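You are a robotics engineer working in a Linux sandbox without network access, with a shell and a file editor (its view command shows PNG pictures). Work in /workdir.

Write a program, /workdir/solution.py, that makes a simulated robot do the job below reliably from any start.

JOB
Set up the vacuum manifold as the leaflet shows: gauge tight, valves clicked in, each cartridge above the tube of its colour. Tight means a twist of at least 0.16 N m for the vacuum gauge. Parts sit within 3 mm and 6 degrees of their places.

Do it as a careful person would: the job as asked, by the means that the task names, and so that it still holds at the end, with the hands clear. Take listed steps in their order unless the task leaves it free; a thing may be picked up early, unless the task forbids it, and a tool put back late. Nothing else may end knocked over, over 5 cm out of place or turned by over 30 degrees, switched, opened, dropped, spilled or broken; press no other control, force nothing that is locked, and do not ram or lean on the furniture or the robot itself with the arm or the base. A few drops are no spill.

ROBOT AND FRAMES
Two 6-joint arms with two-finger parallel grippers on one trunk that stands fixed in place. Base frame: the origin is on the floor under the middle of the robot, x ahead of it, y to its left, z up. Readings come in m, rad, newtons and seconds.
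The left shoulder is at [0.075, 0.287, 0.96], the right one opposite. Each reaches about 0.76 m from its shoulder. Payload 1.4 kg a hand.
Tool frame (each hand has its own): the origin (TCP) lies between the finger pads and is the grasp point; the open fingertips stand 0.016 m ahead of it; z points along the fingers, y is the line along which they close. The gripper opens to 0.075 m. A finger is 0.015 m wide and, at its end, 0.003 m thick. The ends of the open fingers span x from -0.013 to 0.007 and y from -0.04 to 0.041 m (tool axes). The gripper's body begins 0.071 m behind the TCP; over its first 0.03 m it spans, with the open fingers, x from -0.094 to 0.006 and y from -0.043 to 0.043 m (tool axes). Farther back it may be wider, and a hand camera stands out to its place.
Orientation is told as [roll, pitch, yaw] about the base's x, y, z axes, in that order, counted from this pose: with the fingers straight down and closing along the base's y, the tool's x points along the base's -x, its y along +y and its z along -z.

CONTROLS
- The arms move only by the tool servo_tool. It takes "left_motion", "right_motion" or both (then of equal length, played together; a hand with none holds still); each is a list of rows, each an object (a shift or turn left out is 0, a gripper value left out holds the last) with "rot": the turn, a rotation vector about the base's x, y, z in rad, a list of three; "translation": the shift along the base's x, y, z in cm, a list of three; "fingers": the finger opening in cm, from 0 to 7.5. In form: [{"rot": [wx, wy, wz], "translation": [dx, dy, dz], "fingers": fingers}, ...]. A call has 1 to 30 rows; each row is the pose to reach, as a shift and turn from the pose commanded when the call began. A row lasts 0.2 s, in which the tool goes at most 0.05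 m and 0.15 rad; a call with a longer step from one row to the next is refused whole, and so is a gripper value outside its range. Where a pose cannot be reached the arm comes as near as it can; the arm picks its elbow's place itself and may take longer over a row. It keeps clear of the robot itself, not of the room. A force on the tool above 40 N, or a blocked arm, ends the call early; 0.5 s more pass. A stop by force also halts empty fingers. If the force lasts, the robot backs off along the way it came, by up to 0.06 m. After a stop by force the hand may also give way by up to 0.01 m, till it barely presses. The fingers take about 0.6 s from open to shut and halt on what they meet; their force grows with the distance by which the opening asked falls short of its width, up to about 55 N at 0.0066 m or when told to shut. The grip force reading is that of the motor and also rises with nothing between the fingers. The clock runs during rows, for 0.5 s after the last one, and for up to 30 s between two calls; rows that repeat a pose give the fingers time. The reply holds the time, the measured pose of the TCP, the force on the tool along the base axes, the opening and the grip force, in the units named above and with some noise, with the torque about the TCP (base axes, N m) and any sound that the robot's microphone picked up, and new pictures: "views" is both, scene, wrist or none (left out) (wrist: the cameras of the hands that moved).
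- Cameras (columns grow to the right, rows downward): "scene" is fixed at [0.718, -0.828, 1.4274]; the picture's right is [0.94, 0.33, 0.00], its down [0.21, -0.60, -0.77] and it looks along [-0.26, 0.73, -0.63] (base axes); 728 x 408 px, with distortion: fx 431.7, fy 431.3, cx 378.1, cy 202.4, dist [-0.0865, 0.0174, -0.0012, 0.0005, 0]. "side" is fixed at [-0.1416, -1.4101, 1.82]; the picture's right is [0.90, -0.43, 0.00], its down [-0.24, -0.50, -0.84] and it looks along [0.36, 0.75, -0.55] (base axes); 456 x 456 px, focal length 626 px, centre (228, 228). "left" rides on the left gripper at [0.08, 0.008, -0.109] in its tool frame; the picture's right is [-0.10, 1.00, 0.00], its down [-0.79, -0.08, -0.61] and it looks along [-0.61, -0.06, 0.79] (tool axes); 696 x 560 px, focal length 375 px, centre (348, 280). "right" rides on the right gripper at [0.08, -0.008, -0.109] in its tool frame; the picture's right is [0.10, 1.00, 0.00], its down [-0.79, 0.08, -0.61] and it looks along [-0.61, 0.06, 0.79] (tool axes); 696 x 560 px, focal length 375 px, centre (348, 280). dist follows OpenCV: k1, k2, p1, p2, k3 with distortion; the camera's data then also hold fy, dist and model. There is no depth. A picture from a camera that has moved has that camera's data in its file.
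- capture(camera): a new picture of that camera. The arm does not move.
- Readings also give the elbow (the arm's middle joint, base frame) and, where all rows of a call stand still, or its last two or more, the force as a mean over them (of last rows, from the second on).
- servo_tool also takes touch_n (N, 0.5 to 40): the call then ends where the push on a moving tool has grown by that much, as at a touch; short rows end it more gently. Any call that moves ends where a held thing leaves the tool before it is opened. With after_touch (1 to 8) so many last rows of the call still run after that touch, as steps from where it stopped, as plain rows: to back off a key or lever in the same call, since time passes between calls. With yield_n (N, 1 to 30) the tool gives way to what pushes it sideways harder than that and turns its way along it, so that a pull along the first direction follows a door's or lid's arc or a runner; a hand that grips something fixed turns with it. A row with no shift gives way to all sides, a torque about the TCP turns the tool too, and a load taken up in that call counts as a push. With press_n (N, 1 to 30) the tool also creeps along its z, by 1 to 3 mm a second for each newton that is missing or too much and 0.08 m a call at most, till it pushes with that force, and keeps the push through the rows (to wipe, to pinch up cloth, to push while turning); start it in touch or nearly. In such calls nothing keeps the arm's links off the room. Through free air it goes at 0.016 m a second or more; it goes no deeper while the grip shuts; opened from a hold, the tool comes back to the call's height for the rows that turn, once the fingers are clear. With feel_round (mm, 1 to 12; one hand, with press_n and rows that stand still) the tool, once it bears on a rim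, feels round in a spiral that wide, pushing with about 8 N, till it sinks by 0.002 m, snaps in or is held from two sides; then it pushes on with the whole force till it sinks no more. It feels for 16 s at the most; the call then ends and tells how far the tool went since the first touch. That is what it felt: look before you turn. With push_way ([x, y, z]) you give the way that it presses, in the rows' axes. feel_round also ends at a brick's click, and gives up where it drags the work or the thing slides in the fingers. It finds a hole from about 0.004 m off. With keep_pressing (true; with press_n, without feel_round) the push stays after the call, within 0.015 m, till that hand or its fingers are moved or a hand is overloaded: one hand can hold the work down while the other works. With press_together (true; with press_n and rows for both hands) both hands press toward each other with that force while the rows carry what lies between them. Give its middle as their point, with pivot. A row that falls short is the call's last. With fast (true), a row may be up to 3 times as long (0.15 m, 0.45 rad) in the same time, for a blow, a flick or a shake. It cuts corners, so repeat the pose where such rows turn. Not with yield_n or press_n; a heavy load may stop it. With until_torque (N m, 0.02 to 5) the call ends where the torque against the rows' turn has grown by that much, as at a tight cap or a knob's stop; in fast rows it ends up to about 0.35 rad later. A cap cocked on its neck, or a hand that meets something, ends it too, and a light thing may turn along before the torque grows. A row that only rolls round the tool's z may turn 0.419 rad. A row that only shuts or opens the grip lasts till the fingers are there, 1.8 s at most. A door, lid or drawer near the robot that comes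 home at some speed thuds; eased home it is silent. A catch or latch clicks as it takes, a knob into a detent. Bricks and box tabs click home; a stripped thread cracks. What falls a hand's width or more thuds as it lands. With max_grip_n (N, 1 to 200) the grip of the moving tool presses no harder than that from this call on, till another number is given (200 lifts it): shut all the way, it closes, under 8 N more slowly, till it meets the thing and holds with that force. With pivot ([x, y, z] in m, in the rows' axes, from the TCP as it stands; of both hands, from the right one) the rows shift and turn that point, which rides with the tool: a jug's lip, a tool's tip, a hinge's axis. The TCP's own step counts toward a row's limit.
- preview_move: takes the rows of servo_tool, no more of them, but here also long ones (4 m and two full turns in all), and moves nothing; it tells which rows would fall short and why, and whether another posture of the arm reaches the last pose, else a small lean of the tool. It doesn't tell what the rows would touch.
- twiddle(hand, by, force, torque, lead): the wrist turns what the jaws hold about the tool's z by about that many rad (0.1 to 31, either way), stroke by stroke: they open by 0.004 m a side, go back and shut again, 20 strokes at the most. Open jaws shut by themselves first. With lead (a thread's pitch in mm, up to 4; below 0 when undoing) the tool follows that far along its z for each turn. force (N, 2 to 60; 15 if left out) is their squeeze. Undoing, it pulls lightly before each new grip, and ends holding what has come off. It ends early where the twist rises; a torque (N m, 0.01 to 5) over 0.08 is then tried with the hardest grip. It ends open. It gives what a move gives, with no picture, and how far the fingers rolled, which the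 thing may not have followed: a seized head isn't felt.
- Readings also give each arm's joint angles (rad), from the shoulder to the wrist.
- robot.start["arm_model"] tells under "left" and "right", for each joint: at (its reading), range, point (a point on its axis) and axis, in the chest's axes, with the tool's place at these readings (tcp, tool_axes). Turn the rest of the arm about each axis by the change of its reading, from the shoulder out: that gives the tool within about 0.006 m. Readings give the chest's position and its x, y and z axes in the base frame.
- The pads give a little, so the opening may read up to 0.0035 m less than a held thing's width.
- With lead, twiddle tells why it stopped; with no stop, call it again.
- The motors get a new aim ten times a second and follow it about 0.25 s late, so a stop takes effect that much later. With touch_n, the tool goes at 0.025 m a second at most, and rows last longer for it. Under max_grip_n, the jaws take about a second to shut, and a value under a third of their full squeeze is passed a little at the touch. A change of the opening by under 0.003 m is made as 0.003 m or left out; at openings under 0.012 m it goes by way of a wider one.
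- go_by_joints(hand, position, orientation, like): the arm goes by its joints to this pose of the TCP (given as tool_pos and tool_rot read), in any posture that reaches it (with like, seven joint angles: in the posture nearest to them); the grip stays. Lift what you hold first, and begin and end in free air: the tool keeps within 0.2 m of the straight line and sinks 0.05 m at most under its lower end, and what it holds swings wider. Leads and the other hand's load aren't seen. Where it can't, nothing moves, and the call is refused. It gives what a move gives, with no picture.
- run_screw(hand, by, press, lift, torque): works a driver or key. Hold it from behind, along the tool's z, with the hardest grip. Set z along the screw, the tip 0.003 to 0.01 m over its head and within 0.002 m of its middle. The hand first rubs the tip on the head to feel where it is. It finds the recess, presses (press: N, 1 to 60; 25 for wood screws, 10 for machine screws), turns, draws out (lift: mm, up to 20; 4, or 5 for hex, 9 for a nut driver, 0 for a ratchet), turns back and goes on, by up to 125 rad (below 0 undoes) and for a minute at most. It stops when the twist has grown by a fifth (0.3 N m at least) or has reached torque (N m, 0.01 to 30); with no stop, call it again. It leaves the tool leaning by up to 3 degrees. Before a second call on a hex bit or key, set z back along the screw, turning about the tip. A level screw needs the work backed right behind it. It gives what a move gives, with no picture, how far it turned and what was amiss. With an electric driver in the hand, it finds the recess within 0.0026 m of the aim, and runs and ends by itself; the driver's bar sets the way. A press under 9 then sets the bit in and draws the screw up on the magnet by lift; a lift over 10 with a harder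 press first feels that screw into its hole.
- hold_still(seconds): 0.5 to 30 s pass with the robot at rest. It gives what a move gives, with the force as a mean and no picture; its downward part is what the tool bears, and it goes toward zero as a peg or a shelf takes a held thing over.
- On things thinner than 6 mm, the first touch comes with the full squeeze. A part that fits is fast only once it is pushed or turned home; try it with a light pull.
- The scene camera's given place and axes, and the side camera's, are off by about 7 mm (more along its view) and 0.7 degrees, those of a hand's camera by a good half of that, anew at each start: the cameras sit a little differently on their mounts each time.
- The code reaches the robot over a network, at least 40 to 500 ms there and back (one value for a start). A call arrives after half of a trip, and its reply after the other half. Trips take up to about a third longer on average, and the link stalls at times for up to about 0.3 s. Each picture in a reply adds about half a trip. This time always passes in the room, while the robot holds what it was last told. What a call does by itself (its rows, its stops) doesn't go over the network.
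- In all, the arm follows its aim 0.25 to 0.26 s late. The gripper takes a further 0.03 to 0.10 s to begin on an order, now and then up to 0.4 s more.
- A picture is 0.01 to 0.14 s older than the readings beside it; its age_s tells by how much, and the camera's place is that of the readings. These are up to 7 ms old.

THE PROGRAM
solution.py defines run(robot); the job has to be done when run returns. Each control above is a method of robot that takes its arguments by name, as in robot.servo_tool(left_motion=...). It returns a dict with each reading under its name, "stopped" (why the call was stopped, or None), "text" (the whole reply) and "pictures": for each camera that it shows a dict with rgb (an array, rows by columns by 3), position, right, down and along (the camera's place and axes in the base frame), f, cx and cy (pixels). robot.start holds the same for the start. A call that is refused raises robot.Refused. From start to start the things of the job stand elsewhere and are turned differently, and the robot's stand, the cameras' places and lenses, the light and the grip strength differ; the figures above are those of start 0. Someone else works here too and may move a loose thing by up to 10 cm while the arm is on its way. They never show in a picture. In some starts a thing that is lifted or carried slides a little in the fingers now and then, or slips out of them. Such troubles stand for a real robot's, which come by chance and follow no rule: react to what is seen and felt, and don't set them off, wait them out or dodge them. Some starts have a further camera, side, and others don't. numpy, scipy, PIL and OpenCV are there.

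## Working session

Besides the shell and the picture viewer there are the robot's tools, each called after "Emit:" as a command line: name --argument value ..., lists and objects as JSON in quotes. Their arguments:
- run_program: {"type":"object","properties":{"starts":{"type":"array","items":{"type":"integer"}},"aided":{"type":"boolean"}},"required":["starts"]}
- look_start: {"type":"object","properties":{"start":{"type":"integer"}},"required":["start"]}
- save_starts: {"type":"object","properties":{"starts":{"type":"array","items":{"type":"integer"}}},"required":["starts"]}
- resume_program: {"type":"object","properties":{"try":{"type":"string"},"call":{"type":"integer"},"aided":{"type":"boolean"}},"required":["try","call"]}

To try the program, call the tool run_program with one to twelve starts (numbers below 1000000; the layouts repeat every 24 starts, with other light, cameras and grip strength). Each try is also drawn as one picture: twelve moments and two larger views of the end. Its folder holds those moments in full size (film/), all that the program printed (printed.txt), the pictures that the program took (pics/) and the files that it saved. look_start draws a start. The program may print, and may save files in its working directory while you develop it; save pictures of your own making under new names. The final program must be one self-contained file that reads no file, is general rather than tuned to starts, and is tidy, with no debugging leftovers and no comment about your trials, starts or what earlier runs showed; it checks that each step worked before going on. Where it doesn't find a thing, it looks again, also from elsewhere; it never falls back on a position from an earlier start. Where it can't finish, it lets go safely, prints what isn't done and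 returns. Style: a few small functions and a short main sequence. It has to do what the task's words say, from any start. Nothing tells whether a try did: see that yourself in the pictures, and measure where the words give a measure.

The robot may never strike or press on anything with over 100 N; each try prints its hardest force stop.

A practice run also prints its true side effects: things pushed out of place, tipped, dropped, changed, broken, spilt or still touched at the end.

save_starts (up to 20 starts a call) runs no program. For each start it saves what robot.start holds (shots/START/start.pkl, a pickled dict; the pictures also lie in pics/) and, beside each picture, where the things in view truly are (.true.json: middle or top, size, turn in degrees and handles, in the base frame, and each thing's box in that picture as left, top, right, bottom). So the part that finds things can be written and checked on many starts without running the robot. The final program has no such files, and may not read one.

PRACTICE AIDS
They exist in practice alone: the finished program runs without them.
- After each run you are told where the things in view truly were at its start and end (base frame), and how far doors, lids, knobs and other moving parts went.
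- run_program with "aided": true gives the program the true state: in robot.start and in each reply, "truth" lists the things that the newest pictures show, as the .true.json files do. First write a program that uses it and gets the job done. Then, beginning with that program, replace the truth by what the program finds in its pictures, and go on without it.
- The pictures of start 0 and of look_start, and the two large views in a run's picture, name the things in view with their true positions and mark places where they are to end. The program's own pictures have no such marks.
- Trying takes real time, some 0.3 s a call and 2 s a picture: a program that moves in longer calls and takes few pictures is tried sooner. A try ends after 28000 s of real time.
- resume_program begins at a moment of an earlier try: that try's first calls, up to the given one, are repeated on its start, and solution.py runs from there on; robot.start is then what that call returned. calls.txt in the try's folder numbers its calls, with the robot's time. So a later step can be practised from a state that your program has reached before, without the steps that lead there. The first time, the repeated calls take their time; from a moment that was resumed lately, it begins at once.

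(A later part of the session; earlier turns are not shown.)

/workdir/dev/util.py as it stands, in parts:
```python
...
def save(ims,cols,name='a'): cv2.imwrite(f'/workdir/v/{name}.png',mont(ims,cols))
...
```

Emit:
run_program --starts '[4817,4800,4819,4801,4815,4822,4805,4803,4804,4809,4813,4820]'

```text
start 4817: the program ran to its end; ended at 2765 s after 1026 calls; force stops 1, the hardest at 40 N; side effects: none; picture: runs/048_start4817/film.png
truly, at the start (base frame, m): collection rack middle [0.378, 0.009, 0.786], turned -78.0 degrees; manifold cover middle [0.429, 0.299, 0.765], turned -116.0 degrees; collection tube middle [0.495, -0.34, 0.783], turned -90.0 degrees; sorbent cartridge middle [0.452, -0.134, 0.748], turned -171.0 degrees; collection tube middle [0.495, -0.22, 0.783], turned -90.0 degrees; sorbent cartridge middle [0.47, -0.453, 0.748], turned 87.0 degrees; collection tube middle [0.495, -0.38, 0.783], turned -90.0 degrees; sorbent cartridge middle [0.383, -0.231, 0.748], turned 173.0 degrees; collection tube middle [0.495, -0.26, 0.783], turned -90.0 degrees; sorbent cartridge middle [0.425, -0.477, 0.748], turned 29.0 degrees; collection tube middle [0.495, -0.3, 0.783], turned -90.0 degrees; sorbent cartridge middle [0.362, -0.189, 0.748], turned -76.0 degrees; vacuum gauge middle [0.604, 0.07, 0.755], turned 39.0 degrees; flow valve middle [0.634, -0.173, 0.747], turned -150.0 degrees; flow valve middle [0.582, -0.3, 0.747], turned -107.0 degrees; flow valve middle [0.645, -0.363, 0.747], turned 27.0 degrees
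truly, at the end (base frame, m): collection rack middle [0.492, 0.004, 0.797], turned -89.0 degrees; manifold cover middle [0.492, 0.005, 0.848], turned -89.0 degrees; collection tube middle [0.49, 0.064, 0.794], turned -72.0 degrees; sorbent cartridge middle [0.49, 0.064, 0.922], turned -109.0 degrees; collection tube middle [0.491, 0.034, 0.794], turned -59.0 degrees; sorbent cartridge middle [0.491, 0.035, 0.922], turned 146.0 degrees; collection tube middle [0.492, 0.004, 0.794], turned -60.0 degrees; sorbent cartridge middle [0.492, 0.005, 0.922], turned 126.0 degrees; collection tube middle [0.492, -0.025, 0.794], turned -75.0 degrees; sorbent cartridge middle [0.493, -0.025, 0.922], turned 166.0 degrees; collection tube middle [0.493, -0.056, 0.794], turned -46.0 degrees; sorbent cartridge middle [0.493, -0.055, 0.922], turned -89.0 degrees; vacuum gauge middle [0.495, -0.105, 0.879], turned 25.0 degrees; flow valve middle [0.493, -0.025, 0.881], turned 180.0 degrees; flow valve middle [0.494, -0.055, 0.881], turned 141.0 degrees; flow valve middle [0.491, 0.035, 0.881], turned -171.0 degrees
assemble: the valve isn't where it was
assemble: the grip on the valve failed
assemble: the valve isn't where it was
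assemble: the valve isn't where it was
assemble: the purple cartridge isn't where it was
assemble: the left arm was stopped: stopped in row 18 (left hand): the force on the tool passed its limit at 40 N (the readings are from after the stop); the commanded pose is now the measured one

start 4800: the program ran to its end; ended at 2515 s after 886 calls; force stops 0; side effects: none; picture: runs/048_start4800/film.png
truly, at the start (base frame, m): collection rack middle [0.39, -0.043, 0.786], turned -83.0 degrees; manifold cover middle [0.453, 0.272, 0.765], turned 175.0 degrees; collection tube middle [0.496, -0.339, 0.783], turned -90.0 degrees; sorbent cartridge middle [0.452, -0.46, 0.748], turned -20.0 degrees; collection tube middle [0.497, -0.219, 0.783], turned -90.0 degrees; sorbent cartridge middle [0.615, -0.321, 0.748], turned 68.0 degrees; collection tube middle [0.495, -0.379, 0.783], turned -90.0 degrees; sorbent cartridge middle [0.339, -0.234, 0.748], turned 109.0 degrees; collection tube middle [0.496, -0.259, 0.783], turned -90.0 degrees; sorbent cartridge middle [0.589, -0.218, 0.748], turned 165.0 degrees; collection tube middle [0.496, -0.299, 0.783], turned -90.0 degrees; sorbent cartridge middle [0.373, -0.335, 0.748], turned -28.0 degrees; vacuum gauge middle [0.675, 0.284, 0.755], turned 133.0 degrees; flow valve middle [0.609, -0.42, 0.747], turned 141.0 degrees; flow valve middle [0.37, -0.288, 0.747], turned -24.0 degrees; flow valve middle [0.515, -0.185, 0.747], turned -1.0 degrees
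truly, at the end (base frame, m): collection rack middle [0.489, 0.003, 0.797], turned -90.0 degrees; manifold cover middle [0.489, 0.001, 0.848], turned -90.0 degrees; collection tube middle [0.488, 0.063, 0.794], turned -28.0 degrees; sorbent cartridge middle [0.489, 0.06, 0.922], turned 151.0 degrees; collection tube middle [0.488, 0.033, 0.794], turned -57.0 degrees; sorbent cartridge middle [0.489, 0.03, 0.922], turned 124.0 degrees; collection tube middle [0.488, 0.003, 0.794], turned -44.0 degrees; sorbent cartridge middle [0.489, 0.001, 0.922], turned 112.0 degrees; collection tube middle [0.488, -0.027, 0.794], turned -59.0 degrees; sorbent cartridge middle [0.489, -0.029, 0.922], turned -178.0 degrees; collection tube middle [0.489, -0.058, 0.794], turned -76.0 degrees; sorbent cartridge middle [0.489, -0.059, 0.922], turned 104.0 degrees; vacuum gauge middle [0.49, -0.109, 0.879], turned 79.0 degrees; flow valve middle [0.489, 0.031, 0.881], turned -171.0 degrees; flow valve middle [0.489, 0.061, 0.881], turned 139.0 degrees; flow valve middle [0.49, -0.059, 0.881], turned 167.0 degrees
assemble: the yellow cartridge isn't where it was

start 4819: the program ran to its end; ended at 2399 s after 894 calls; force stops 0; side effects: none; picture: runs/048_start4819/film.png
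truly, at the start (base frame, m): collection rack middle [0.364, 0.086, 0.786], turned -87.0 degrees; manifold cover middle [0.562, 0.43, 0.765], turned -88.0 degrees; collection tube middle [0.454, -0.278, 0.783], turned -107.0 degrees; sorbent cartridge middle [0.642, -0.192, 0.748], turned -167.0 degrees; collection tube middle [0.489, -0.163, 0.783], turned -107.0 degrees; sorbent cartridge middle [0.339, -0.163, 0.748], turned 101.0 degrees; collection tube middle [0.443, -0.316, 0.783], turned -107.0 degrees; sorbent cartridge middle [0.612, 0.003, 0.748], turned -72.0 degrees; collection tube middle [0.477, -0.201, 0.783], turned -107.0 degrees; sorbent cartridge middle [0.466, -0.37, 0.748], turned -88.0 degrees; collection tube middle [0.466, -0.239, 0.783], turned -107.0 degrees; sorbent cartridge middle [0.622, -0.221, 0.754], turned -99.0 degrees; vacuum gauge middle [0.443, 0.444, 0.755], turned 51.0 degrees; flow valve middle [0.589, -0.325, 0.747], turned 73.0 degrees; flow valve middle [0.376, -0.205, 0.747], turned 82.0 degrees; flow valve middle [0.643, -0.06, 0.747], turned -35.0 degrees
truly, at the end (base frame, m): collection rack middle [0.494, 0.095, 0.797], turned -91.0 degrees; manifold cover middle [0.495, 0.095, 0.848], turned -91.0 degrees; collection tube middle [0.494, 0.155, 0.794], turned -57.0 degrees; sorbent cartridge middle [0.495, 0.155, 0.922], turned -172.0 degrees; collection tube middle [0.494, 0.125, 0.794], turned -135.0 degrees; sorbent cartridge middle [0.495, 0.125, 0.922], turned 75.0 degrees; collection tube middle [0.494, 0.095, 0.794], turned -45.0 degrees; sorbent cartridge middle [0.495, 0.095, 0.922], turned 98.0 degrees; collection tube middle [0.494, 0.065, 0.794], turned -78.0 degrees; sorbent cartridge middle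 [0.494, 0.065, 0.922], turned 74.0 degrees; collection tube middle [0.493, 0.035, 0.794], turned -100.0 degrees; sorbent cartridge middle [0.494, 0.035, 0.922], turned 167.0 degrees; vacuum gauge middle [0.494, -0.015, 0.879], turned -124.0 degrees; flow valve middle [0.495, 0.125, 0.881], turned 176.0 degrees; flow valve middle [0.494, 0.035, 0.881], turned 79.0 degrees; flow valve middle [0.495, 0.095, 0.881], turned -125.0 degrees
assemble: the blue tube isn't where it was
assemble: the purple cartridge isn't where it was

start 4801: the program ran to its end; ended at 2302 s after 859 calls; force stops 0; side effects: none; picture: runs/048_start4801/film.png
truly, at the start (base frame, m): collection rack middle [0.326, 0.049, 0.786], turned -83.0 degrees; manifold cover middle [0.531, 0.324, 0.765], turned -78.0 degrees; collection tube middle [0.445, -0.34, 0.783], turned -90.0 degrees; sorbent cartridge middle [0.333, -0.296, 0.748], turned 92.0 degrees; collection tube middle [0.445, -0.22, 0.783], turned -90.0 degrees; sorbent cartridge middle [0.342, -0.399, 0.748], turned -180.0 degrees; collection tube middle [0.445, -0.38, 0.783], turned -90.0 degrees; sorbent cartridge middle [0.385, -0.432, 0.748], turned -74.0 degrees; collection tube middle [0.445, -0.26, 0.783], turned -90.0 degrees; sorbent cartridge middle [0.337, -0.193, 0.748], turned 150.0 degrees; collection tube middle [0.445, -0.3, 0.783], turned -90.0 degrees; sorbent cartridge middle [0.539, -0.252, 0.748], turned 155.0 degrees; vacuum gauge middle [0.308, 0.282, 0.755], turned 52.0 degrees; flow valve middle [0.324, -0.257, 0.747], turned 0.0 degrees; flow valve middle [0.47, -0.436, 0.747], turned -118.0 degrees; flow valve middle [0.34, -0.459, 0.747], turned -138.0 degrees
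truly, at the end (base frame, m): collection rack middle [0.449, 0.0, 0.797], turned -90.0 degrees; manifold cover middle [0.449, 0.002, 0.848], turned -90.0 degrees; collection tube middle [0.449, 0.06, 0.794], turned -46.0 degrees; sorbent cartridge middle [0.449, 0.061, 0.922], turned 67.0 degrees; collection tube middle [0.449, 0.03, 0.794], turned -45.0 degrees; sorbent cartridge middle [0.449, 0.032, 0.922], turned 107.0 degrees; collection tube middle [0.45, 0.0, 0.794], turned -32.0 degrees; sorbent cartridge middle [0.449, 0.002, 0.922], turned 86.0 degrees; collection tube middle [0.449, -0.029, 0.794], turned -76.0 degrees; sorbent cartridge middle [0.449, -0.028, 0.922], turned 159.0 degrees; collection tube middle [0.449, -0.06, 0.794], turned -46.0 degrees; sorbent cartridge middle [0.449, -0.058, 0.922], turned 161.0 degrees; vacuum gauge middle [0.449, -0.108, 0.879], turned 27.0 degrees; flow valve middle [0.449, 0.002, 0.881], turned 176.0 degrees; flow valve middle [0.449, 0.062, 0.881], turned 134.0 degrees; flow valve middle [0.449, 0.032, 0.881], turned 130.0 degrees
assemble: the gauge isn't where it was
assemble: the grip on the valve failed
assemble: the purple cartridge isn't where it was

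start 4815: the program ran to its end; ended at 2169 s after 864 calls; force stops 0; side effects: none; picture: runs/048_start4815/film.png
truly, at the start (base frame, m): collection rack middle [0.343, 0.138, 0.786], turned -86.0 degrees; manifold cover middle [0.522, 0.43, 0.765], turned 23.0 degrees; collection tube middle [0.445, -0.24, 0.783], turned -90.0 degrees; sorbent cartridge middle [0.531, 0.065, 0.748], turned -162.0 degrees; collection tube middle [0.445, -0.12, 0.783], turned -90.0 degrees; sorbent cartridge middle [0.507, -0.312, 0.748], turned 89.0 degrees; collection tube middle [0.445, -0.28, 0.783], turned -90.0 degrees; sorbent cartridge middle [0.605, 0.009, 0.748], turned -56.0 degrees; collection tube middle [0.445, -0.16, 0.783], turned -90.0 degrees; sorbent cartridge middle [0.343, -0.247, 0.748], turned 9.0 degrees; collection tube middle [0.445, -0.2, 0.783], turned -90.0 degrees; sorbent cartridge middle [0.537, -0.095, 0.748], turned 177.0 degrees; vacuum gauge middle [0.337, 0.451, 0.755], turned 118.0 degrees; flow valve middle [0.583, -0.223, 0.747], turned 138.0 degrees; flow valve middle [0.3, -0.058, 0.747], turned 3.0 degrees; flow valve middle [0.417, -0.371, 0.747], turned 45.0 degrees
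truly, at the end (base frame, m): collection rack middle [0.448, 0.099, 0.797], turned -91.0 degrees; manifold cover middle [0.448, 0.1, 0.848], turned -91.0 degrees; collection tube middle [0.448, 0.158, 0.794], turned 15.0 degrees; sorbent cartridge middle [0.449, 0.16, 0.922], turned -22.0 degrees; collection tube middle [0.449, 0.129, 0.794], turned -106.0 degrees; sorbent cartridge middle [0.448, 0.13, 0.922], turned 70.0 degrees; collection tube middle [0.448, 0.099, 0.794], turned -30.0 degrees; sorbent cartridge middle [0.448, 0.1, 0.922], turned 98.0 degrees; collection tube middle [0.447, 0.069, 0.794], turned -1.0 degrees; sorbent cartridge middle [0.448, 0.07, 0.922], turned 151.0 degrees; collection tube middle [0.447, 0.039, 0.794], turned -62.0 degrees; sorbent cartridge middle [0.447, 0.04, 0.922], turned 90.0 degrees; vacuum gauge middle [0.447, -0.01, 0.879], turned 65.0 degrees; flow valve middle [0.448, 0.07, 0.881], turned 98.0 degrees; flow valve middle [0.447, 0.04, 0.881], turned -133.0 degrees; flow valve middle [0.449, 0.13, 0.881], turned -147.0 degrees
assemble: the valve isn't where it was
assemble: the purple cartridge lies badly in the hand

start 4822: the program ran to its end; ended at 2629 s after 1057 calls; force stops 0; side effects: none; picture: runs/048_start4822/film.png
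truly, at the start (base frame, m): collection rack middle [0.435, 0.036, 0.786], turned -92.0 degrees; manifold cover middle [0.627, 0.315, 0.765], turned -79.0 degrees; collection tube middle [0.55, -0.342, 0.783], turned -90.0 degrees; sorbent cartridge middle [0.444, -0.307, 0.748], turned -141.0 degrees; collection tube middle [0.551, -0.222, 0.783], turned -90.0 degrees; sorbent cartridge middle [0.453, -0.264, 0.748], turned -169.0 degrees; collection tube middle [0.55, -0.382, 0.783], turned -90.0 degrees; sorbent cartridge middle [0.683, -0.294, 0.748], turned 60.0 degrees; collection tube middle [0.551, -0.262, 0.783], turned -90.0 degrees; sorbent cartridge middle [0.661, 0.071, 0.748], turned 166.0 degrees; collection tube middle [0.55, -0.302, 0.783], turned -90.0 degrees; sorbent cartridge middle [0.596, -0.44, 0.756], turned -11.0 degrees; vacuum gauge middle [0.467, 0.203, 0.755], turned 122.0 degrees; flow valve middle [0.366, 0.007, 0.747], turned -98.0 degrees; flow valve middle [0.377, -0.162, 0.747], turned -98.0 degrees; flow valve middle [0.66, 0.009, 0.747], turned 138.0 degrees
truly, at the end (base frame, m): collection rack middle [0.54, 0.0, 0.797], turned -89.0 degrees; manifold cover middle [0.54, 0.001, 0.848], turned -89.0 degrees; collection tube middle [0.539, 0.06, 0.794], turned 2.0 degrees; sorbent cartridge middle [0.539, 0.062, 0.922], turned 172.0 degrees; collection tube middle [0.539, 0.03, 0.794], turned -42.0 degrees; sorbent cartridge middle [0.54, 0.032, 0.922], turned 113.0 degrees; collection tube middle [0.539, 0.0, 0.794], turned -44.0 degrees; sorbent cartridge middle [0.54, 0.002, 0.922], turned 88.0 degrees; collection tube middle [0.539, -0.03, 0.794], turned -57.0 degrees; sorbent cartridge middle [0.54, -0.028, 0.922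], turned -37.0 degrees; collection tube middle [0.54, -0.06, 0.794], turned -75.0 degrees; sorbent cartridge middle [0.541, -0.058, 0.922], turned 26.0 degrees; vacuum gauge middle [0.541, -0.109, 0.879], turned 87.0 degrees; flow valve middle [0.54, 0.001, 0.881], turned -150.0 degrees; flow valve middle [0.54, 0.031, 0.881], turned 146.0 degrees; flow valve middle [0.541, -0.059, 0.881], turned 6.0 degrees
assemble: the left arm can't reach that far
assemble: the valve had to be swept nearer
assemble: the green cartridge isn't where it was
assemble: the blue cartridge isn't where it was
assemble: the grip on the purple cartridge failed
assemble: the purple cartridge isn't where it was

start 4805: the program ran to its end; ended at 2459 s after 915 calls; force stops 0; side effects: none; picture: runs/048_start4805/film.png
truly, at the start (base frame, m): collection rack middle [0.424, 0.077, 0.786], turned -84.0 degrees; manifold cover middle [0.588, 0.303, 0.765], turned -75.0 degrees; collection tube middle [0.545, -0.34, 0.783], turned -90.0 degrees; sorbent cartridge middle [0.362, -0.043, 0.748], turned -20.0 degrees; collection tube middle [0.545, -0.22, 0.783], turned -90.0 degrees; sorbent cartridge middle [0.454, -0.217, 0.748], turned -16.0 degrees; collection tube middle [0.545, -0.38, 0.783], turned -90.0 degrees; sorbent cartridge middle [0.584, -0.423, 0.748], turned 102.0 degrees; collection tube middle [0.545, -0.26, 0.783], turned -90.0 degrees; sorbent cartridge middle [0.641, 0.086, 0.748], turned -170.0 degrees; collection tube middle [0.545, -0.3, 0.783], turned -90.0 degrees; sorbent cartridge middle [0.545, -0.469, 0.748], turned 112.0 degrees; vacuum gauge middle [0.462, 0.27, 0.755], turned -162.0 degrees; flow valve middle [0.696, -0.118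, 0.747], turned 72.0 degrees; flow valve middle [0.64, -0.26, 0.747], turned 144.0 degrees; flow valve middle [0.41, -0.315, 0.747], turned 152.0 degrees
truly, at the end (base frame, m): collection rack middle [0.539, 0.002, 0.797], turned -92.0 degrees; manifold cover middle [0.54, 0.001, 0.848], turned -92.0 degrees; collection tube middle [0.541, 0.061, 0.794], turned -46.0 degrees; sorbent cartridge middle [0.542, 0.061, 0.922], turned 26.0 degrees; collection tube middle [0.54, 0.031, 0.794], turned -60.0 degrees; sorbent cartridge middle [0.541, 0.031, 0.922], turned 150.0 degrees; collection tube middle [0.539, 0.002, 0.794], turned -47.0 degrees; sorbent cartridge middle [0.54, 0.001, 0.922], turned 39.0 degrees; collection tube middle [0.538, -0.028, 0.794], turned -61.0 degrees; sorbent cartridge middle [0.538, -0.029, 0.922], turned 141.0 degrees; collection tube middle [0.536, -0.059, 0.794], turned -79.0 degrees; sorbent cartridge middle [0.537, -0.059, 0.922], turned 168.0 degrees; vacuum gauge middle [0.535, -0.109, 0.879], turned 177.0 degrees; flow valve middle [0.537, -0.059, 0.881], turned 119.0 degrees; flow valve middle [0.539, -0.029, 0.881], turned 176.0 degrees; flow valve middle [0.542, 0.061, 0.881], turned -139.0 degrees
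assemble: the purple cartridge has left its valve

start 4803: the program ran to its end; ended at 2058 s after 836 calls; force stops 0; side effects: none; picture: runs/048_start4803/film.png
truly, at the start (base frame, m): collection rack middle [0.396, 0.06, 0.786], turned -85.0 degrees; manifold cover middle [0.504, 0.416, 0.765], turned -170.0 degrees; collection tube middle [0.525, -0.296, 0.783], turned -92.0 degrees; sorbent cartridge middle [0.643, -0.268, 0.748], turned 128.0 degrees; collection tube middle [0.53, -0.176, 0.783], turned -92.0 degrees; sorbent cartridge middle [0.637, -0.161, 0.748], turned -18.0 degrees; collection tube middle [0.524, -0.336, 0.783], turned -92.0 degrees; sorbent cartridge middle [0.618, -0.367, 0.748], turned 159.0 degrees; collection tube middle [0.528, -0.216, 0.783], turned -92.0 degrees; sorbent cartridge middle [0.439, -0.308, 0.748], turned -172.0 degrees; collection tube middle [0.527, -0.256, 0.783], turned -92.0 degrees; sorbent cartridge middle [0.375, -0.16, 0.748], turned 98.0 degrees; vacuum gauge middle [0.611, 0.156, 0.755], turned 85.0 degrees; flow valve middle [0.613, -0.005, 0.747], turned 4.0 degrees; flow valve middle [0.542, -0.429, 0.747], turned -69.0 degrees; flow valve middle [0.307, 0.002, 0.747], turned -164.0 degrees
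truly, at the end (base frame, m): collection rack middle [0.502, 0.049, 0.797], turned -88.0 degrees; manifold cover middle [0.502, 0.049, 0.848], turned -88.0 degrees; collection tube middle [0.499, 0.109, 0.794], turned -42.0 degrees; sorbent cartridge middle [0.5, 0.109, 0.922], turned 118.0 degrees; collection tube middle [0.5, 0.079, 0.794], turned -57.0 degrees; sorbent cartridge middle [0.501, 0.079, 0.922], turned 96.0 degrees; collection tube middle [0.501, 0.049, 0.794], turned -43.0 degrees; sorbent cartridge middle [0.502, 0.049, 0.922], turned 106.0 degrees; collection tube middle [0.502, 0.019, 0.794], turned -104.0 degrees; sorbent cartridge middle [0.503, 0.019, 0.922], turned 175.0 degrees; collection tube middle [0.504, -0.011, 0.794], turned -58.0 degrees; sorbent cartridge middle [0.504, -0.011, 0.922], turned 75.0 degrees; vacuum gauge middle [0.506, -0.061, 0.879], turned 50.0 degrees; flow valve middle [0.504, -0.011, 0.881], turned 21.0 degrees; flow valve middle [0.5, 0.109, 0.881], turned 151.0 degrees; flow valve middle [0.503, 0.019, 0.881], turned -129.0 degrees
assemble: the grip on the valve failed
assemble: the valve isn't where it was

start 4804: the program ran to its end; ended at 2242 s after 792 calls; force stops 0; side effects: none; picture: runs/048_start4804/film.png
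truly, at the start (base frame, m): collection rack middle [0.355, 0.193, 0.786], turned 98.0 degrees; manifold cover middle [0.497, 0.42, 0.765], turned 171.0 degrees; collection tube middle [0.495, -0.24, 0.783], turned -90.0 degrees; sorbent cartridge middle [0.586, 0.143, 0.748], turned 149.0 degrees; collection tube middle [0.495, -0.12, 0.783], turned -90.0 degrees; sorbent cartridge middle [0.35, -0.109, 0.748], turned -88.0 degrees; collection tube middle [0.495, -0.28, 0.783], turned -90.0 degrees; sorbent cartridge middle [0.342, -0.226, 0.748], turned -52.0 degrees; collection tube middle [0.495, -0.16, 0.783], turned -90.0 degrees; sorbent cartridge middle [0.614, -0.213, 0.748], turned -101.0 degrees; collection tube middle [0.495, -0.2, 0.783], turned -90.0 degrees; sorbent cartridge middle [0.386, -0.178, 0.748], turned -176.0 degrees; vacuum gauge middle [0.563, 0.279, 0.755], turned 29.0 degrees; flow valve middle [0.506, -0.335, 0.747], turned -32.0 degrees; flow valve middle [0.344, -0.147, 0.747], turned 24.0 degrees; flow valve middle [0.558, -0.34, 0.747], turned 69.0 degrees
truly, at the end (base frame, m): collection rack middle [0.495, 0.099, 0.797], turned 90.0 degrees; manifold cover middle [0.496, 0.099, 0.848], turned -90.0 degrees; collection tube middle [0.495, 0.16, 0.794], turned -36.0 degrees; sorbent cartridge middle [0.495, 0.159, 0.922], turned 15.0 degrees; collection tube middle [0.495, 0.129, 0.794], turned -163.0 degrees; sorbent cartridge middle [0.495, 0.129, 0.922], turned 135.0 degrees; collection tube middle [0.495, 0.099, 0.794], turned -14.0 degrees; sorbent cartridge middle [0.495, 0.099, 0.922], turned 97.0 degrees; collection tube middle [0.495, 0.07, 0.794], turned -46.0 degrees; sorbent cartridge middle [0.495, 0.07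, 0.922], turned -154.0 degrees; collection tube middle [0.495, 0.039, 0.794], turned -58.0 degrees; sorbent cartridge middle [0.496, 0.04, 0.922], turned 74.0 degrees; vacuum gauge middle [0.496, -0.011, 0.879], turned -5.0 degrees; flow valve middle [0.495, 0.129, 0.881], turned 147.0 degrees; flow valve middle [0.496, 0.069, 0.881], turned 147.0 degrees; flow valve middle [0.495, 0.159, 0.881], turned -150.0 degrees

start 4809: the program ran to its end; ended at 2032 s after 780 calls; force stops 0; side effects: none; picture: runs/048_start4809/film.png
truly, at the start (base frame, m): collection rack middle [0.341, 0.036, 0.786], turned -89.0 degrees; manifold cover middle [0.476, 0.345, 0.765], turned -173.0 degrees; collection tube middle [0.445, -0.34, 0.783], turned -90.0 degrees; sorbent cartridge middle [0.297, -0.189, 0.748], turned -42.0 degrees; collection tube middle [0.445, -0.22, 0.783], turned -90.0 degrees; sorbent cartridge middle [0.303, -0.273, 0.748], turned -26.0 degrees; collection tube middle [0.445, -0.38, 0.783], turned -90.0 degrees; sorbent cartridge middle [0.362, -0.174, 0.748], turned 126.0 degrees; collection tube middle [0.445, -0.26, 0.783], turned -90.0 degrees; sorbent cartridge middle [0.431, -0.458, 0.748], turned 124.0 degrees; collection tube middle [0.445, -0.3, 0.783], turned -90.0 degrees; sorbent cartridge middle [0.571, -0.218, 0.748], turned -29.0 degrees; vacuum gauge middle [0.549, 0.22, 0.755], turned 179.0 degrees; flow valve middle [0.554, -0.177, 0.747], turned 95.0 degrees; flow valve middle [0.388, -0.443, 0.747], turned 26.0 degrees; flow valve middle [0.358, -0.353, 0.747], turned 74.0 degrees
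truly, at the end (base frame, m): collection rack middle [0.451, 0.001, 0.797], turned -86.0 degrees; manifold cover middle [0.451, 0.001, 0.848], turned -86.0 degrees; collection tube middle [0.446, 0.06, 0.794], turned -51.0 degrees; sorbent cartridge middle [0.447, 0.061, 0.922], turned 116.0 degrees; collection tube middle [0.449, 0.03, 0.794], turned -71.0 degrees; sorbent cartridge middle [0.449, 0.031, 0.922], turned 125.0 degrees; collection tube middle [0.452, 0.001, 0.794], turned -27.0 degrees; sorbent cartridge middle [0.451, 0.001, 0.922], turned 73.0 degrees; collection tube middle [0.454, -0.029, 0.794], turned -40.0 degrees; sorbent cartridge middle [0.453, -0.028, 0.922], turned 93.0 degrees; collection tube middle [0.456, -0.06, 0.794], turned -56.0 degrees; sorbent cartridge middle [0.456, -0.058, 0.922], turned -160.0 degrees; vacuum gauge middle [0.46, -0.108, 0.879], turned 145.0 degrees; flow valve middle [0.451, 0.001, 0.881], turned 154.0 degrees; flow valve middle [0.447, 0.061, 0.881], turned -143.0 degrees; flow valve middle [0.456, -0.058, 0.881], turned 178.0 degrees
assemble: the valve lies otherwise than it seemed

start 4813: the program ran to its end; ended at 2153 s after 828 calls; force stops 0; side effects: none; picture: runs/048_start4813/film.png
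truly, at the start (base frame, m): collection rack middle [0.327, 0.188, 0.786], turned -80.0 degrees; manifold cover middle [0.506, 0.41, 0.765], turned -110.0 degrees; collection tube middle [0.48, -0.229, 0.783], turned -82.0 degrees; sorbent cartridge middle [0.637, 0.077, 0.748], turned 166.0 degrees; collection tube middle [0.463, -0.11, 0.783], turned -82.0 degrees; sorbent cartridge middle [0.277, -0.162, 0.748], turned 54.0 degrees; collection tube middle [0.485, -0.269, 0.783], turned -82.0 degrees; sorbent cartridge middle [0.616, -0.012, 0.748], turned -142.0 degrees; collection tube middle [0.468, -0.15, 0.783], turned -82.0 degrees; sorbent cartridge middle [0.459, -0.354, 0.748], turned -18.0 degrees; collection tube middle [0.474, -0.19, 0.783], turned -82.0 degrees; sorbent cartridge middle [0.586, -0.17, 0.748], turned -46.0 degrees; vacuum gauge middle [0.355, 0.365, 0.755], turned 32.0 degrees; flow valve middle [0.378, -0.116, 0.747], turned 101.0 degrees; flow valve middle [0.312, -0.325, 0.747], turned -127.0 degrees; flow valve middle [0.591, -0.314, 0.747], turned 68.0 degrees
truly, at the end (base frame, m): collection rack middle [0.45, 0.103, 0.797], turned -91.0 degrees; manifold cover middle [0.45, 0.103, 0.848], turned -91.0 degrees; collection tube middle [0.451, 0.163, 0.794], turned -31.0 degrees; sorbent cartridge middle [0.451, 0.162, 0.922], turned 92.0 degrees; collection tube middle [0.451, 0.132, 0.794], turned -105.0 degrees; sorbent cartridge middle [0.45, 0.132, 0.922], turned 130.0 degrees; collection tube middle [0.45, 0.103, 0.794], turned -1.0 degrees; sorbent cartridge middle [0.45, 0.103, 0.922], turned -167.0 degrees; collection tube middle [0.449, 0.073, 0.794], turned -48.0 degrees; sorbent cartridge middle [0.449,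 0.073, 0.922], turned 112.0 degrees; collection tube middle [0.449, 0.043, 0.794], turned -75.0 degrees; sorbent cartridge middle [0.449, 0.043, 0.922], turned -179.0 degrees; vacuum gauge middle [0.448, -0.007, 0.879], turned -4.0 degrees; flow valve middle [0.449, 0.043, 0.881], turned 156.0 degrees; flow valve middle [0.451, 0.163, 0.881], turned -152.0 degrees; flow valve middle [0.451, 0.133, 0.881], turned -82.0 degrees
assemble: the left arm was stopped: stopped in row 12 (left hand): the held thing left the tool; the commanded pose is now the measured one
assemble: the valve isn't where it was

start 4820: the program ran to its end; ended at 2378 s after 833 calls; force stops 0; side effects: none; picture: runs/048_start4820/film.png
truly, at the start (base frame, m): collection rack middle [0.377, 0.041, 0.786], turned 82.0 degrees; manifold cover middle [0.703, 0.329, 0.765], turned -156.0 degrees; collection tube middle [0.502, -0.357, 0.783], turned -91.0 degrees; sorbent cartridge middle [0.491, -0.477, 0.748], turned 103.0 degrees; collection tube middle [0.504, -0.237, 0.783], turned -91.0 degrees; sorbent cartridge middle [0.406, -0.458, 0.748], turned -42.0 degrees; collection tube middle [0.501, -0.397, 0.783], turned -91.0 degrees; sorbent cartridge middle [0.638, -0.035, 0.748], turned -176.0 degrees; collection tube middle [0.503, -0.277, 0.783], turned -91.0 degrees; sorbent cartridge middle [0.339, -0.354, 0.748], turned -70.0 degrees; collection tube middle [0.502, -0.317, 0.783], turned -91.0 degrees; sorbent cartridge middle [0.599, -0.119, 0.748], turned -29.0 degrees; vacuum gauge middle [0.634, 0.152, 0.755], turned -110.0 degrees; flow valve middle [0.349, -0.254, 0.747], turned -29.0 degrees; flow valve middle [0.372, -0.205, 0.747],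 turned -76.0 degrees; flow valve middle [0.567, -0.182, 0.747], turned 177.0 degrees
truly, at the end (base frame, m): collection rack middle [0.494, -0.002, 0.797], turned 91.0 degrees; manifold cover middle [0.494, -0.002, 0.848], turned -89.0 degrees; collection tube middle [0.493, 0.059, 0.794], turned -72.0 degrees; sorbent cartridge middle [0.493, 0.058, 0.922], turned 104.0 degrees; collection tube middle [0.493, 0.028, 0.794], turned -43.0 degrees; sorbent cartridge middle [0.494, 0.028, 0.922], turned 84.0 degrees; collection tube middle [0.494, -0.001, 0.794], turned -29.0 degrees; sorbent cartridge middle [0.494, -0.002, 0.922], turned 123.0 degrees; collection tube middle [0.493, -0.032, 0.794], turned -91.0 degrees; sorbent cartridge middle [0.494, -0.032, 0.922], turned 75.0 degrees; collection tube middle [0.494, -0.062, 0.794], turned -59.0 degrees; sorbent cartridge middle [0.495, -0.061, 0.922], turned -164.0 degrees; vacuum gauge middle [0.495, -0.112, 0.879], turned -123.0 degrees; flow valve middle [0.494, -0.002, 0.881], turned 171.0 degrees; flow valve middle [0.494, 0.028, 0.881], turned -162.0 degrees; flow valve middle [0.494, -0.032, 0.881], turned 175.0 degrees
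assemble: the green cartridge isn't where it was
```

```bash
cd /workdir; cp solution.py solution_048.py.bak; python3 - <<'E'
from PIL import Image, ImageDraw
import glob,os
fs=sorted(glob.glob('runs/048_start4805/pics/*.png'),key=lambda f:int(os.path.basename(f).split('_')[0]))
print([os.path.basename(f)[:-4] for f in fs[-90:]])
E
```

```text
['656_left', '658_right', '659_left', '668_right', '669_left', '671_right', '681_right', '682_left', '684_right', '689_right', '694_right', '695_left', '707_right', '708_left', '710_right', '716_right', '719_right', '720_left', '731_right', '732_left', '735_right', '740_right', '742_right', '748_right', '753_right', '756_right', '757_left', '760_right', '761_left', '772_right', '773_left', '776_left', '782_left', '787_left', '788_right', '799_left', '800_right', '802_right', '810_right', '817_right', '818_left', '829_right', '830_left', '833_left', '834_right', '837_right', '848_left', '849_right', '853_left', '863_left', '864_right', '867_left', '869_left', '871_left', '873_left', '875_left', '877_left', '879_left', '881_left', '883_left', '885_left', '887_left', '889_left', '893_right', '895_right', '897_right', '899_right', '901_right', '903_right', '905_right', '907_right', '909_right', '911_right', '913_right', '915_right', '917_right', '919_right', '926_right', '930_right', '931_left', '943_right', '944_left', '948_left', '949_right', '952_right', '963_left', '964_right', '968_left', '979_left', '980_right']
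```

```bash
cd /workdir; python3 - <<'E'
from PIL import Image, ImageDraw
names="817_right 818_left 829_right 830_left 833_left 834_right 837_right 848_left 849_right 853_left 863_left 864_right 926_right 930_right 979_left 980_right".split()
W,H=464,373
im=Image.new('RGB',(W*4,H*4))
for i,n in enumerate(names):
    p=Image.open(f'runs/048_start4805/pics/{n}.png').convert('RGB').resize((W,H))
    ImageDraw.Draw(p).text((5,5),n,fill=(255,0,0))
    im.paste(p,((i%4)*W,(i//4)*H))
im.save('v/f4805.png')
E
```

```text
(no output)
```

View /workdir/v/f4805.png

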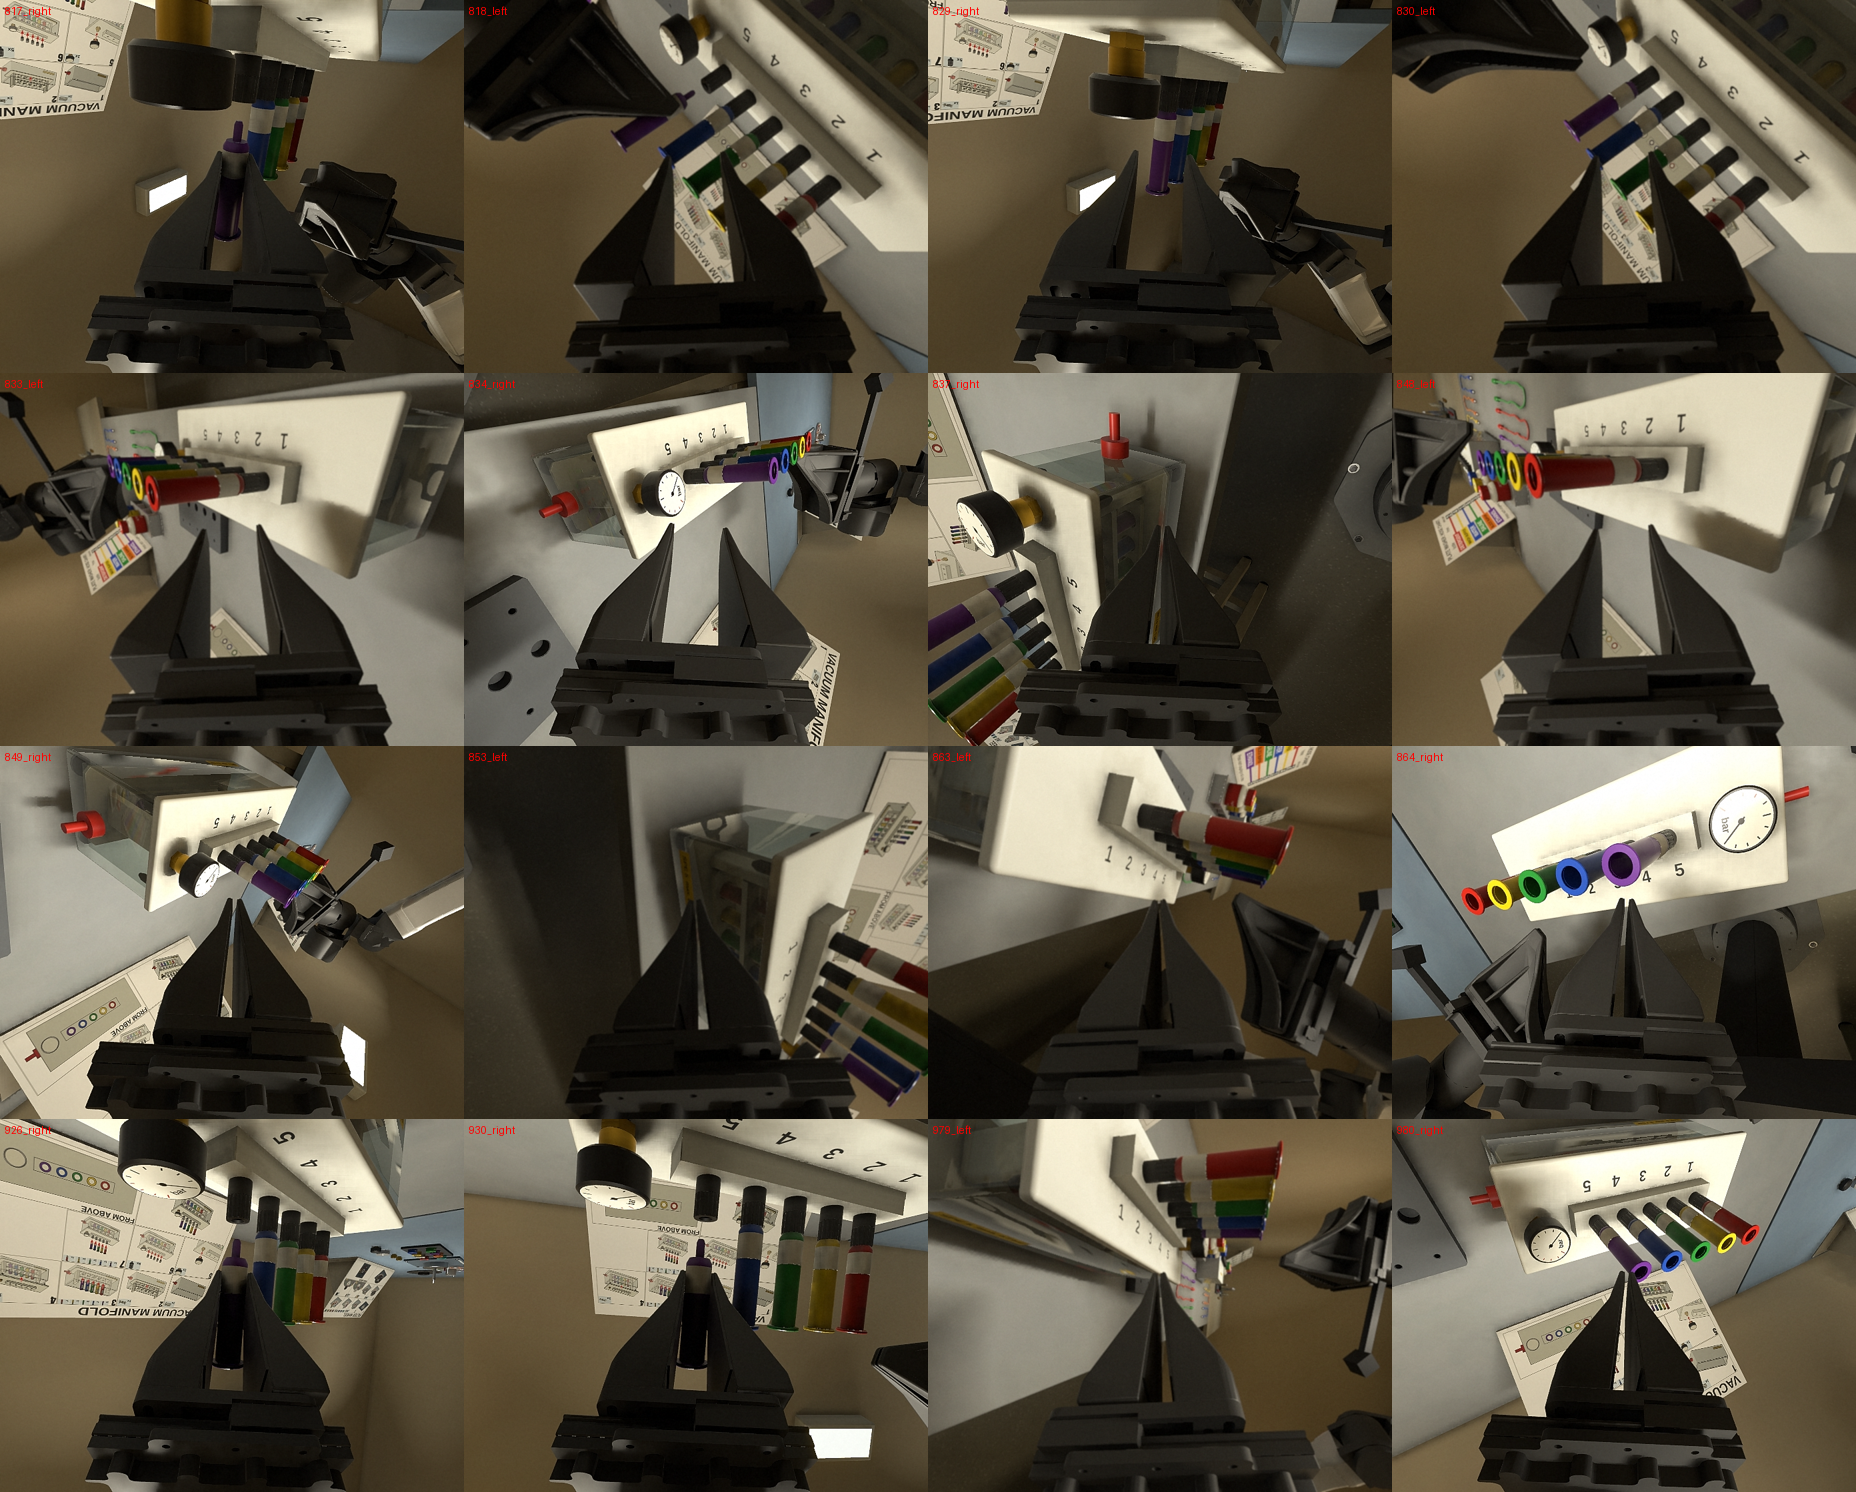

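```bash
cd /workdir; cmp solution.py runs/048_start4820/solution.py && echo "same as tested"; grep -nE "open\(|pickle|truth|\blog\(|keep\(|/workdir|imwrite|start [0-9]" solution.py; sed -n 1,25p solution.py; grep -v "servo_tool$" runs/048_start4813/calls.txt | head; grep -v "servo_tool$" runs/048_start4817/calls.txt | head; python3 - <<'E'
import glob,os
for s in (4813,4817):
    fs=sorted(glob.glob(f'runs/048_start{s}/pics/*.png'),key=lambda f:int(os.path.basename(f).split('_')[0]))
    print(s,' '.join(os.path.basename(f)[:-4].replace('_left','L').replace('_right','R') for f in fs[60:]))
E
```

```text
same as tested
"""Sets up the vacuum manifold with both arms, guided by the hand cameras."""
import itertools
from collections import Counter, namedtuple
from contextlib import suppress
from functools import cached_property, partial
from operator import itemgetter

import cv2
import numpy as np
from scipy.sparse.csgraph import dijkstra
from scipy.spatial import ConvexHull
from scipy.spatial.distance import cdist
from scipy.spatial.transform import Rotation

MM = 0.001
TABLE = 0.74
UP = np.array([0.0, 0.0, 1.0])
inv, norm = np.linalg.inv, np.linalg.norm


# ---------------------------------------------------------------- poses

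def shift(x=0.0, y=0.0, z=0.0):
    T = np.eye(4)
    T[:3, 3] = x, y, z
302 804.4 s go_by_joints
935 2512.5 s go_by_joints
4813 223L 226R 231R 234R 235L 245R 246L 248L 255L 260L 261R 273L 274R 277L 282L 286L 287R 354L 356L 358L 360L 362L 364L 366L 369L 371L 373L 375L 378R 380R 382R 384R 386R 390R 392R 394R 396R 398R 400R 402R 404R 425R 426L 428R 434R 438R 439L 449R 450L 454L 463L 464R 466R 469L 471L 473L 475L 478L 480L 482L 484L 486L 488L 490L 493R 495R 497R 500R 502R 504R 506R 508R 510R 512R 514R 520R 525R 526L 536R 537L 540L 552L 553R 555R 561R 566R 567L 589R 590L 593L 602L 603R 606L 611L 613L 619L 625L 629L 630R 639L 640R 642L 655L 656R 659L 665L 668L 674L 680L 684L 685R 687L 688R 698L 699R 701L 712L 713R 715L 721L 726L 727R 737L 738R 740R 747R 751R 752L 763R 764L 766R 773R 775R 781R 787R 790R 791L 802R 803L 805R 810R 813R 814L 826R 827L 829R 834R 838R 839L 843R 844L 855R 856L 859L 860R 865R 876L 877R 880L 890L 891R
4817 212L 221R 222L 224R 229R 232R 234L 243R 244L 247R 252R 256R 257L 268R 269L 272L 279L 285L 286R 290L 291R 302L 303R 305L 311L 317L 318R 400L 401R 403R 407L 409L 411L 413L 415L 417L 419L 421L 423L 426L 429R 431R 433R 435R 437R 439R 441R 443R 445R 448R 450R 452R 454R 465R 470R 474R 475L 483R 484L 488L 499L 500R 502R 505L 507L 509L 511L 514L 516L 518L 520L 522L 524L 526L 528L 530L 533R 535R 537R 539R 541R 544R 546R 548R 550R 552R 554R 556R 558R 567R 571R 572L 582R 583L 586L 600L 601R 603L 610L 612L 618L 623L 628L 629R 639L 640R 642L 653L 654R 657R 663R 665R 671R 676R 681R 682L 693R 694L 696R 706R 707L 709R 715R 717R 723R 726L 728L 731L 734L 736L 738L 740L 742L 744L 748R 750R 752R 754R 756R 758R 760R 762R 764R 766R 768R 771R 773R 779R 783R 784L 794R 795L 797R 806R 807L 809R 816R 821R 822L 834R 835L 837R 844R 850R 851L 853R 854L 864R 865L 868L 875L 879L 880R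 882L 883R 896L 897R 899R 904R 909R 910L 921R 922L 924R 927L 929L 931L 933L 935L 937L 940L 942L 944L 946L 948L 950L 953R 955R 957R 959R 961R 963R 965R 967R 969R 971R 975L 983L 987L 988R 999L 1000R 1005L 1007L 1010L 1012L 1014L 1016L 1018L 1020L 1022L 1024L 1027R 1029R 1031R 1034R 1036R 1038R 1040R 1042R 1045L 1046R 1049L 1059L 1060R 1063R 1075L 1076R 1079R 1092L 1093R
```

View /workdir/runs/048_start4817/film.png

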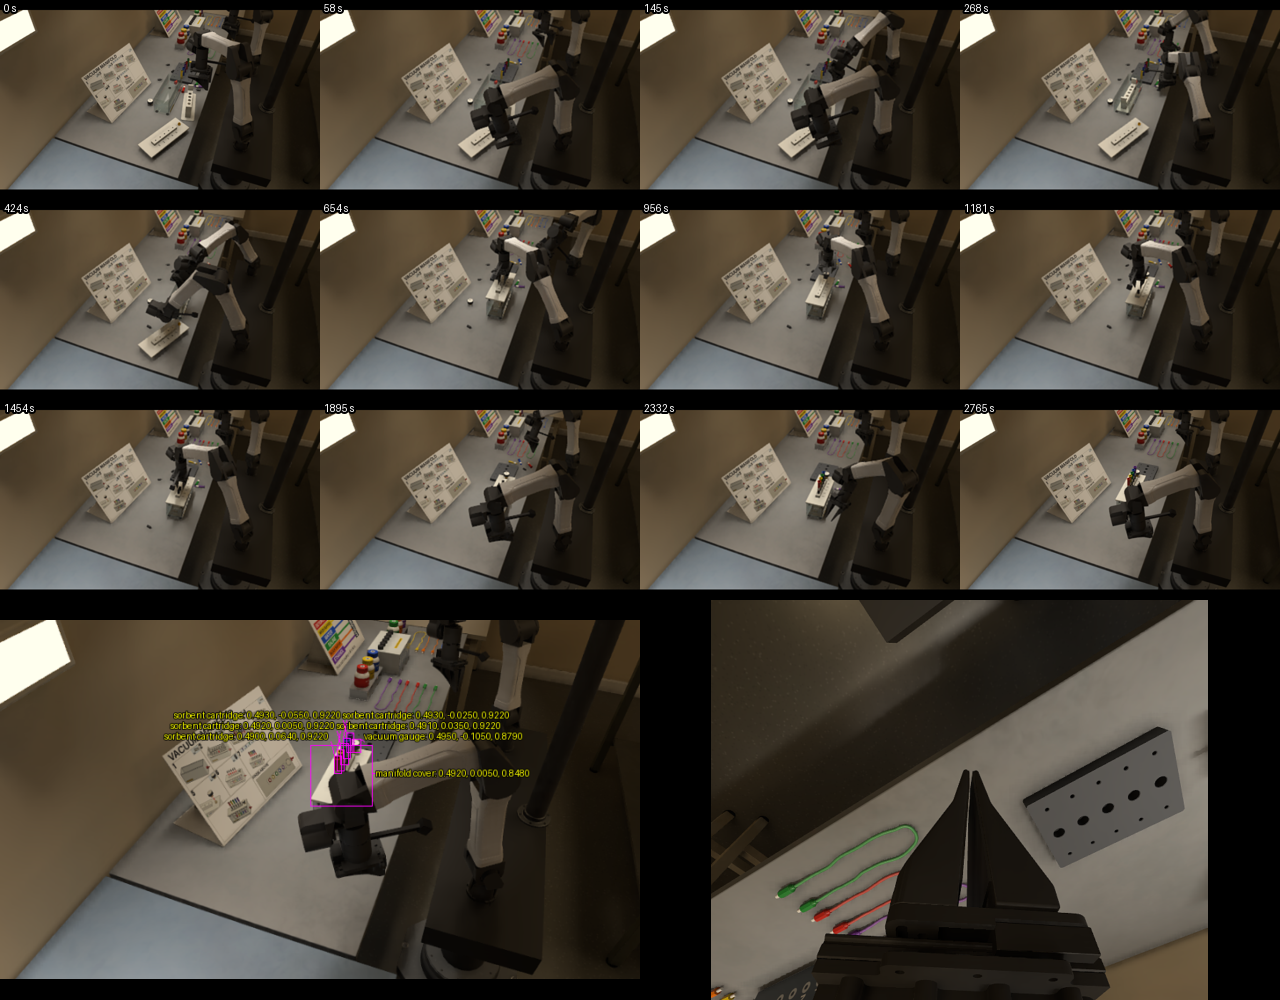

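```bash
cd /workdir; python3 - <<'E'
from PIL import Image, ImageDraw
names="286_left 287_right 354_left 366_left 402_right 404_right 425_right 426_left".split()
W,H=464,373
im=Image.new('RGB',(W*4,H*2))
for i,n in enumerate(names):
    p=Image.open(f'runs/048_start4813/pics/{n}.png').convert('RGB').resize((W,H))
    ImageDraw.Draw(p).text((5,5),n,fill=(255,0,0))
    im.paste(p,((i%4)*W,(i//4)*H))
im.save('v/f4813.png')
E
```

```text
(no output)
```

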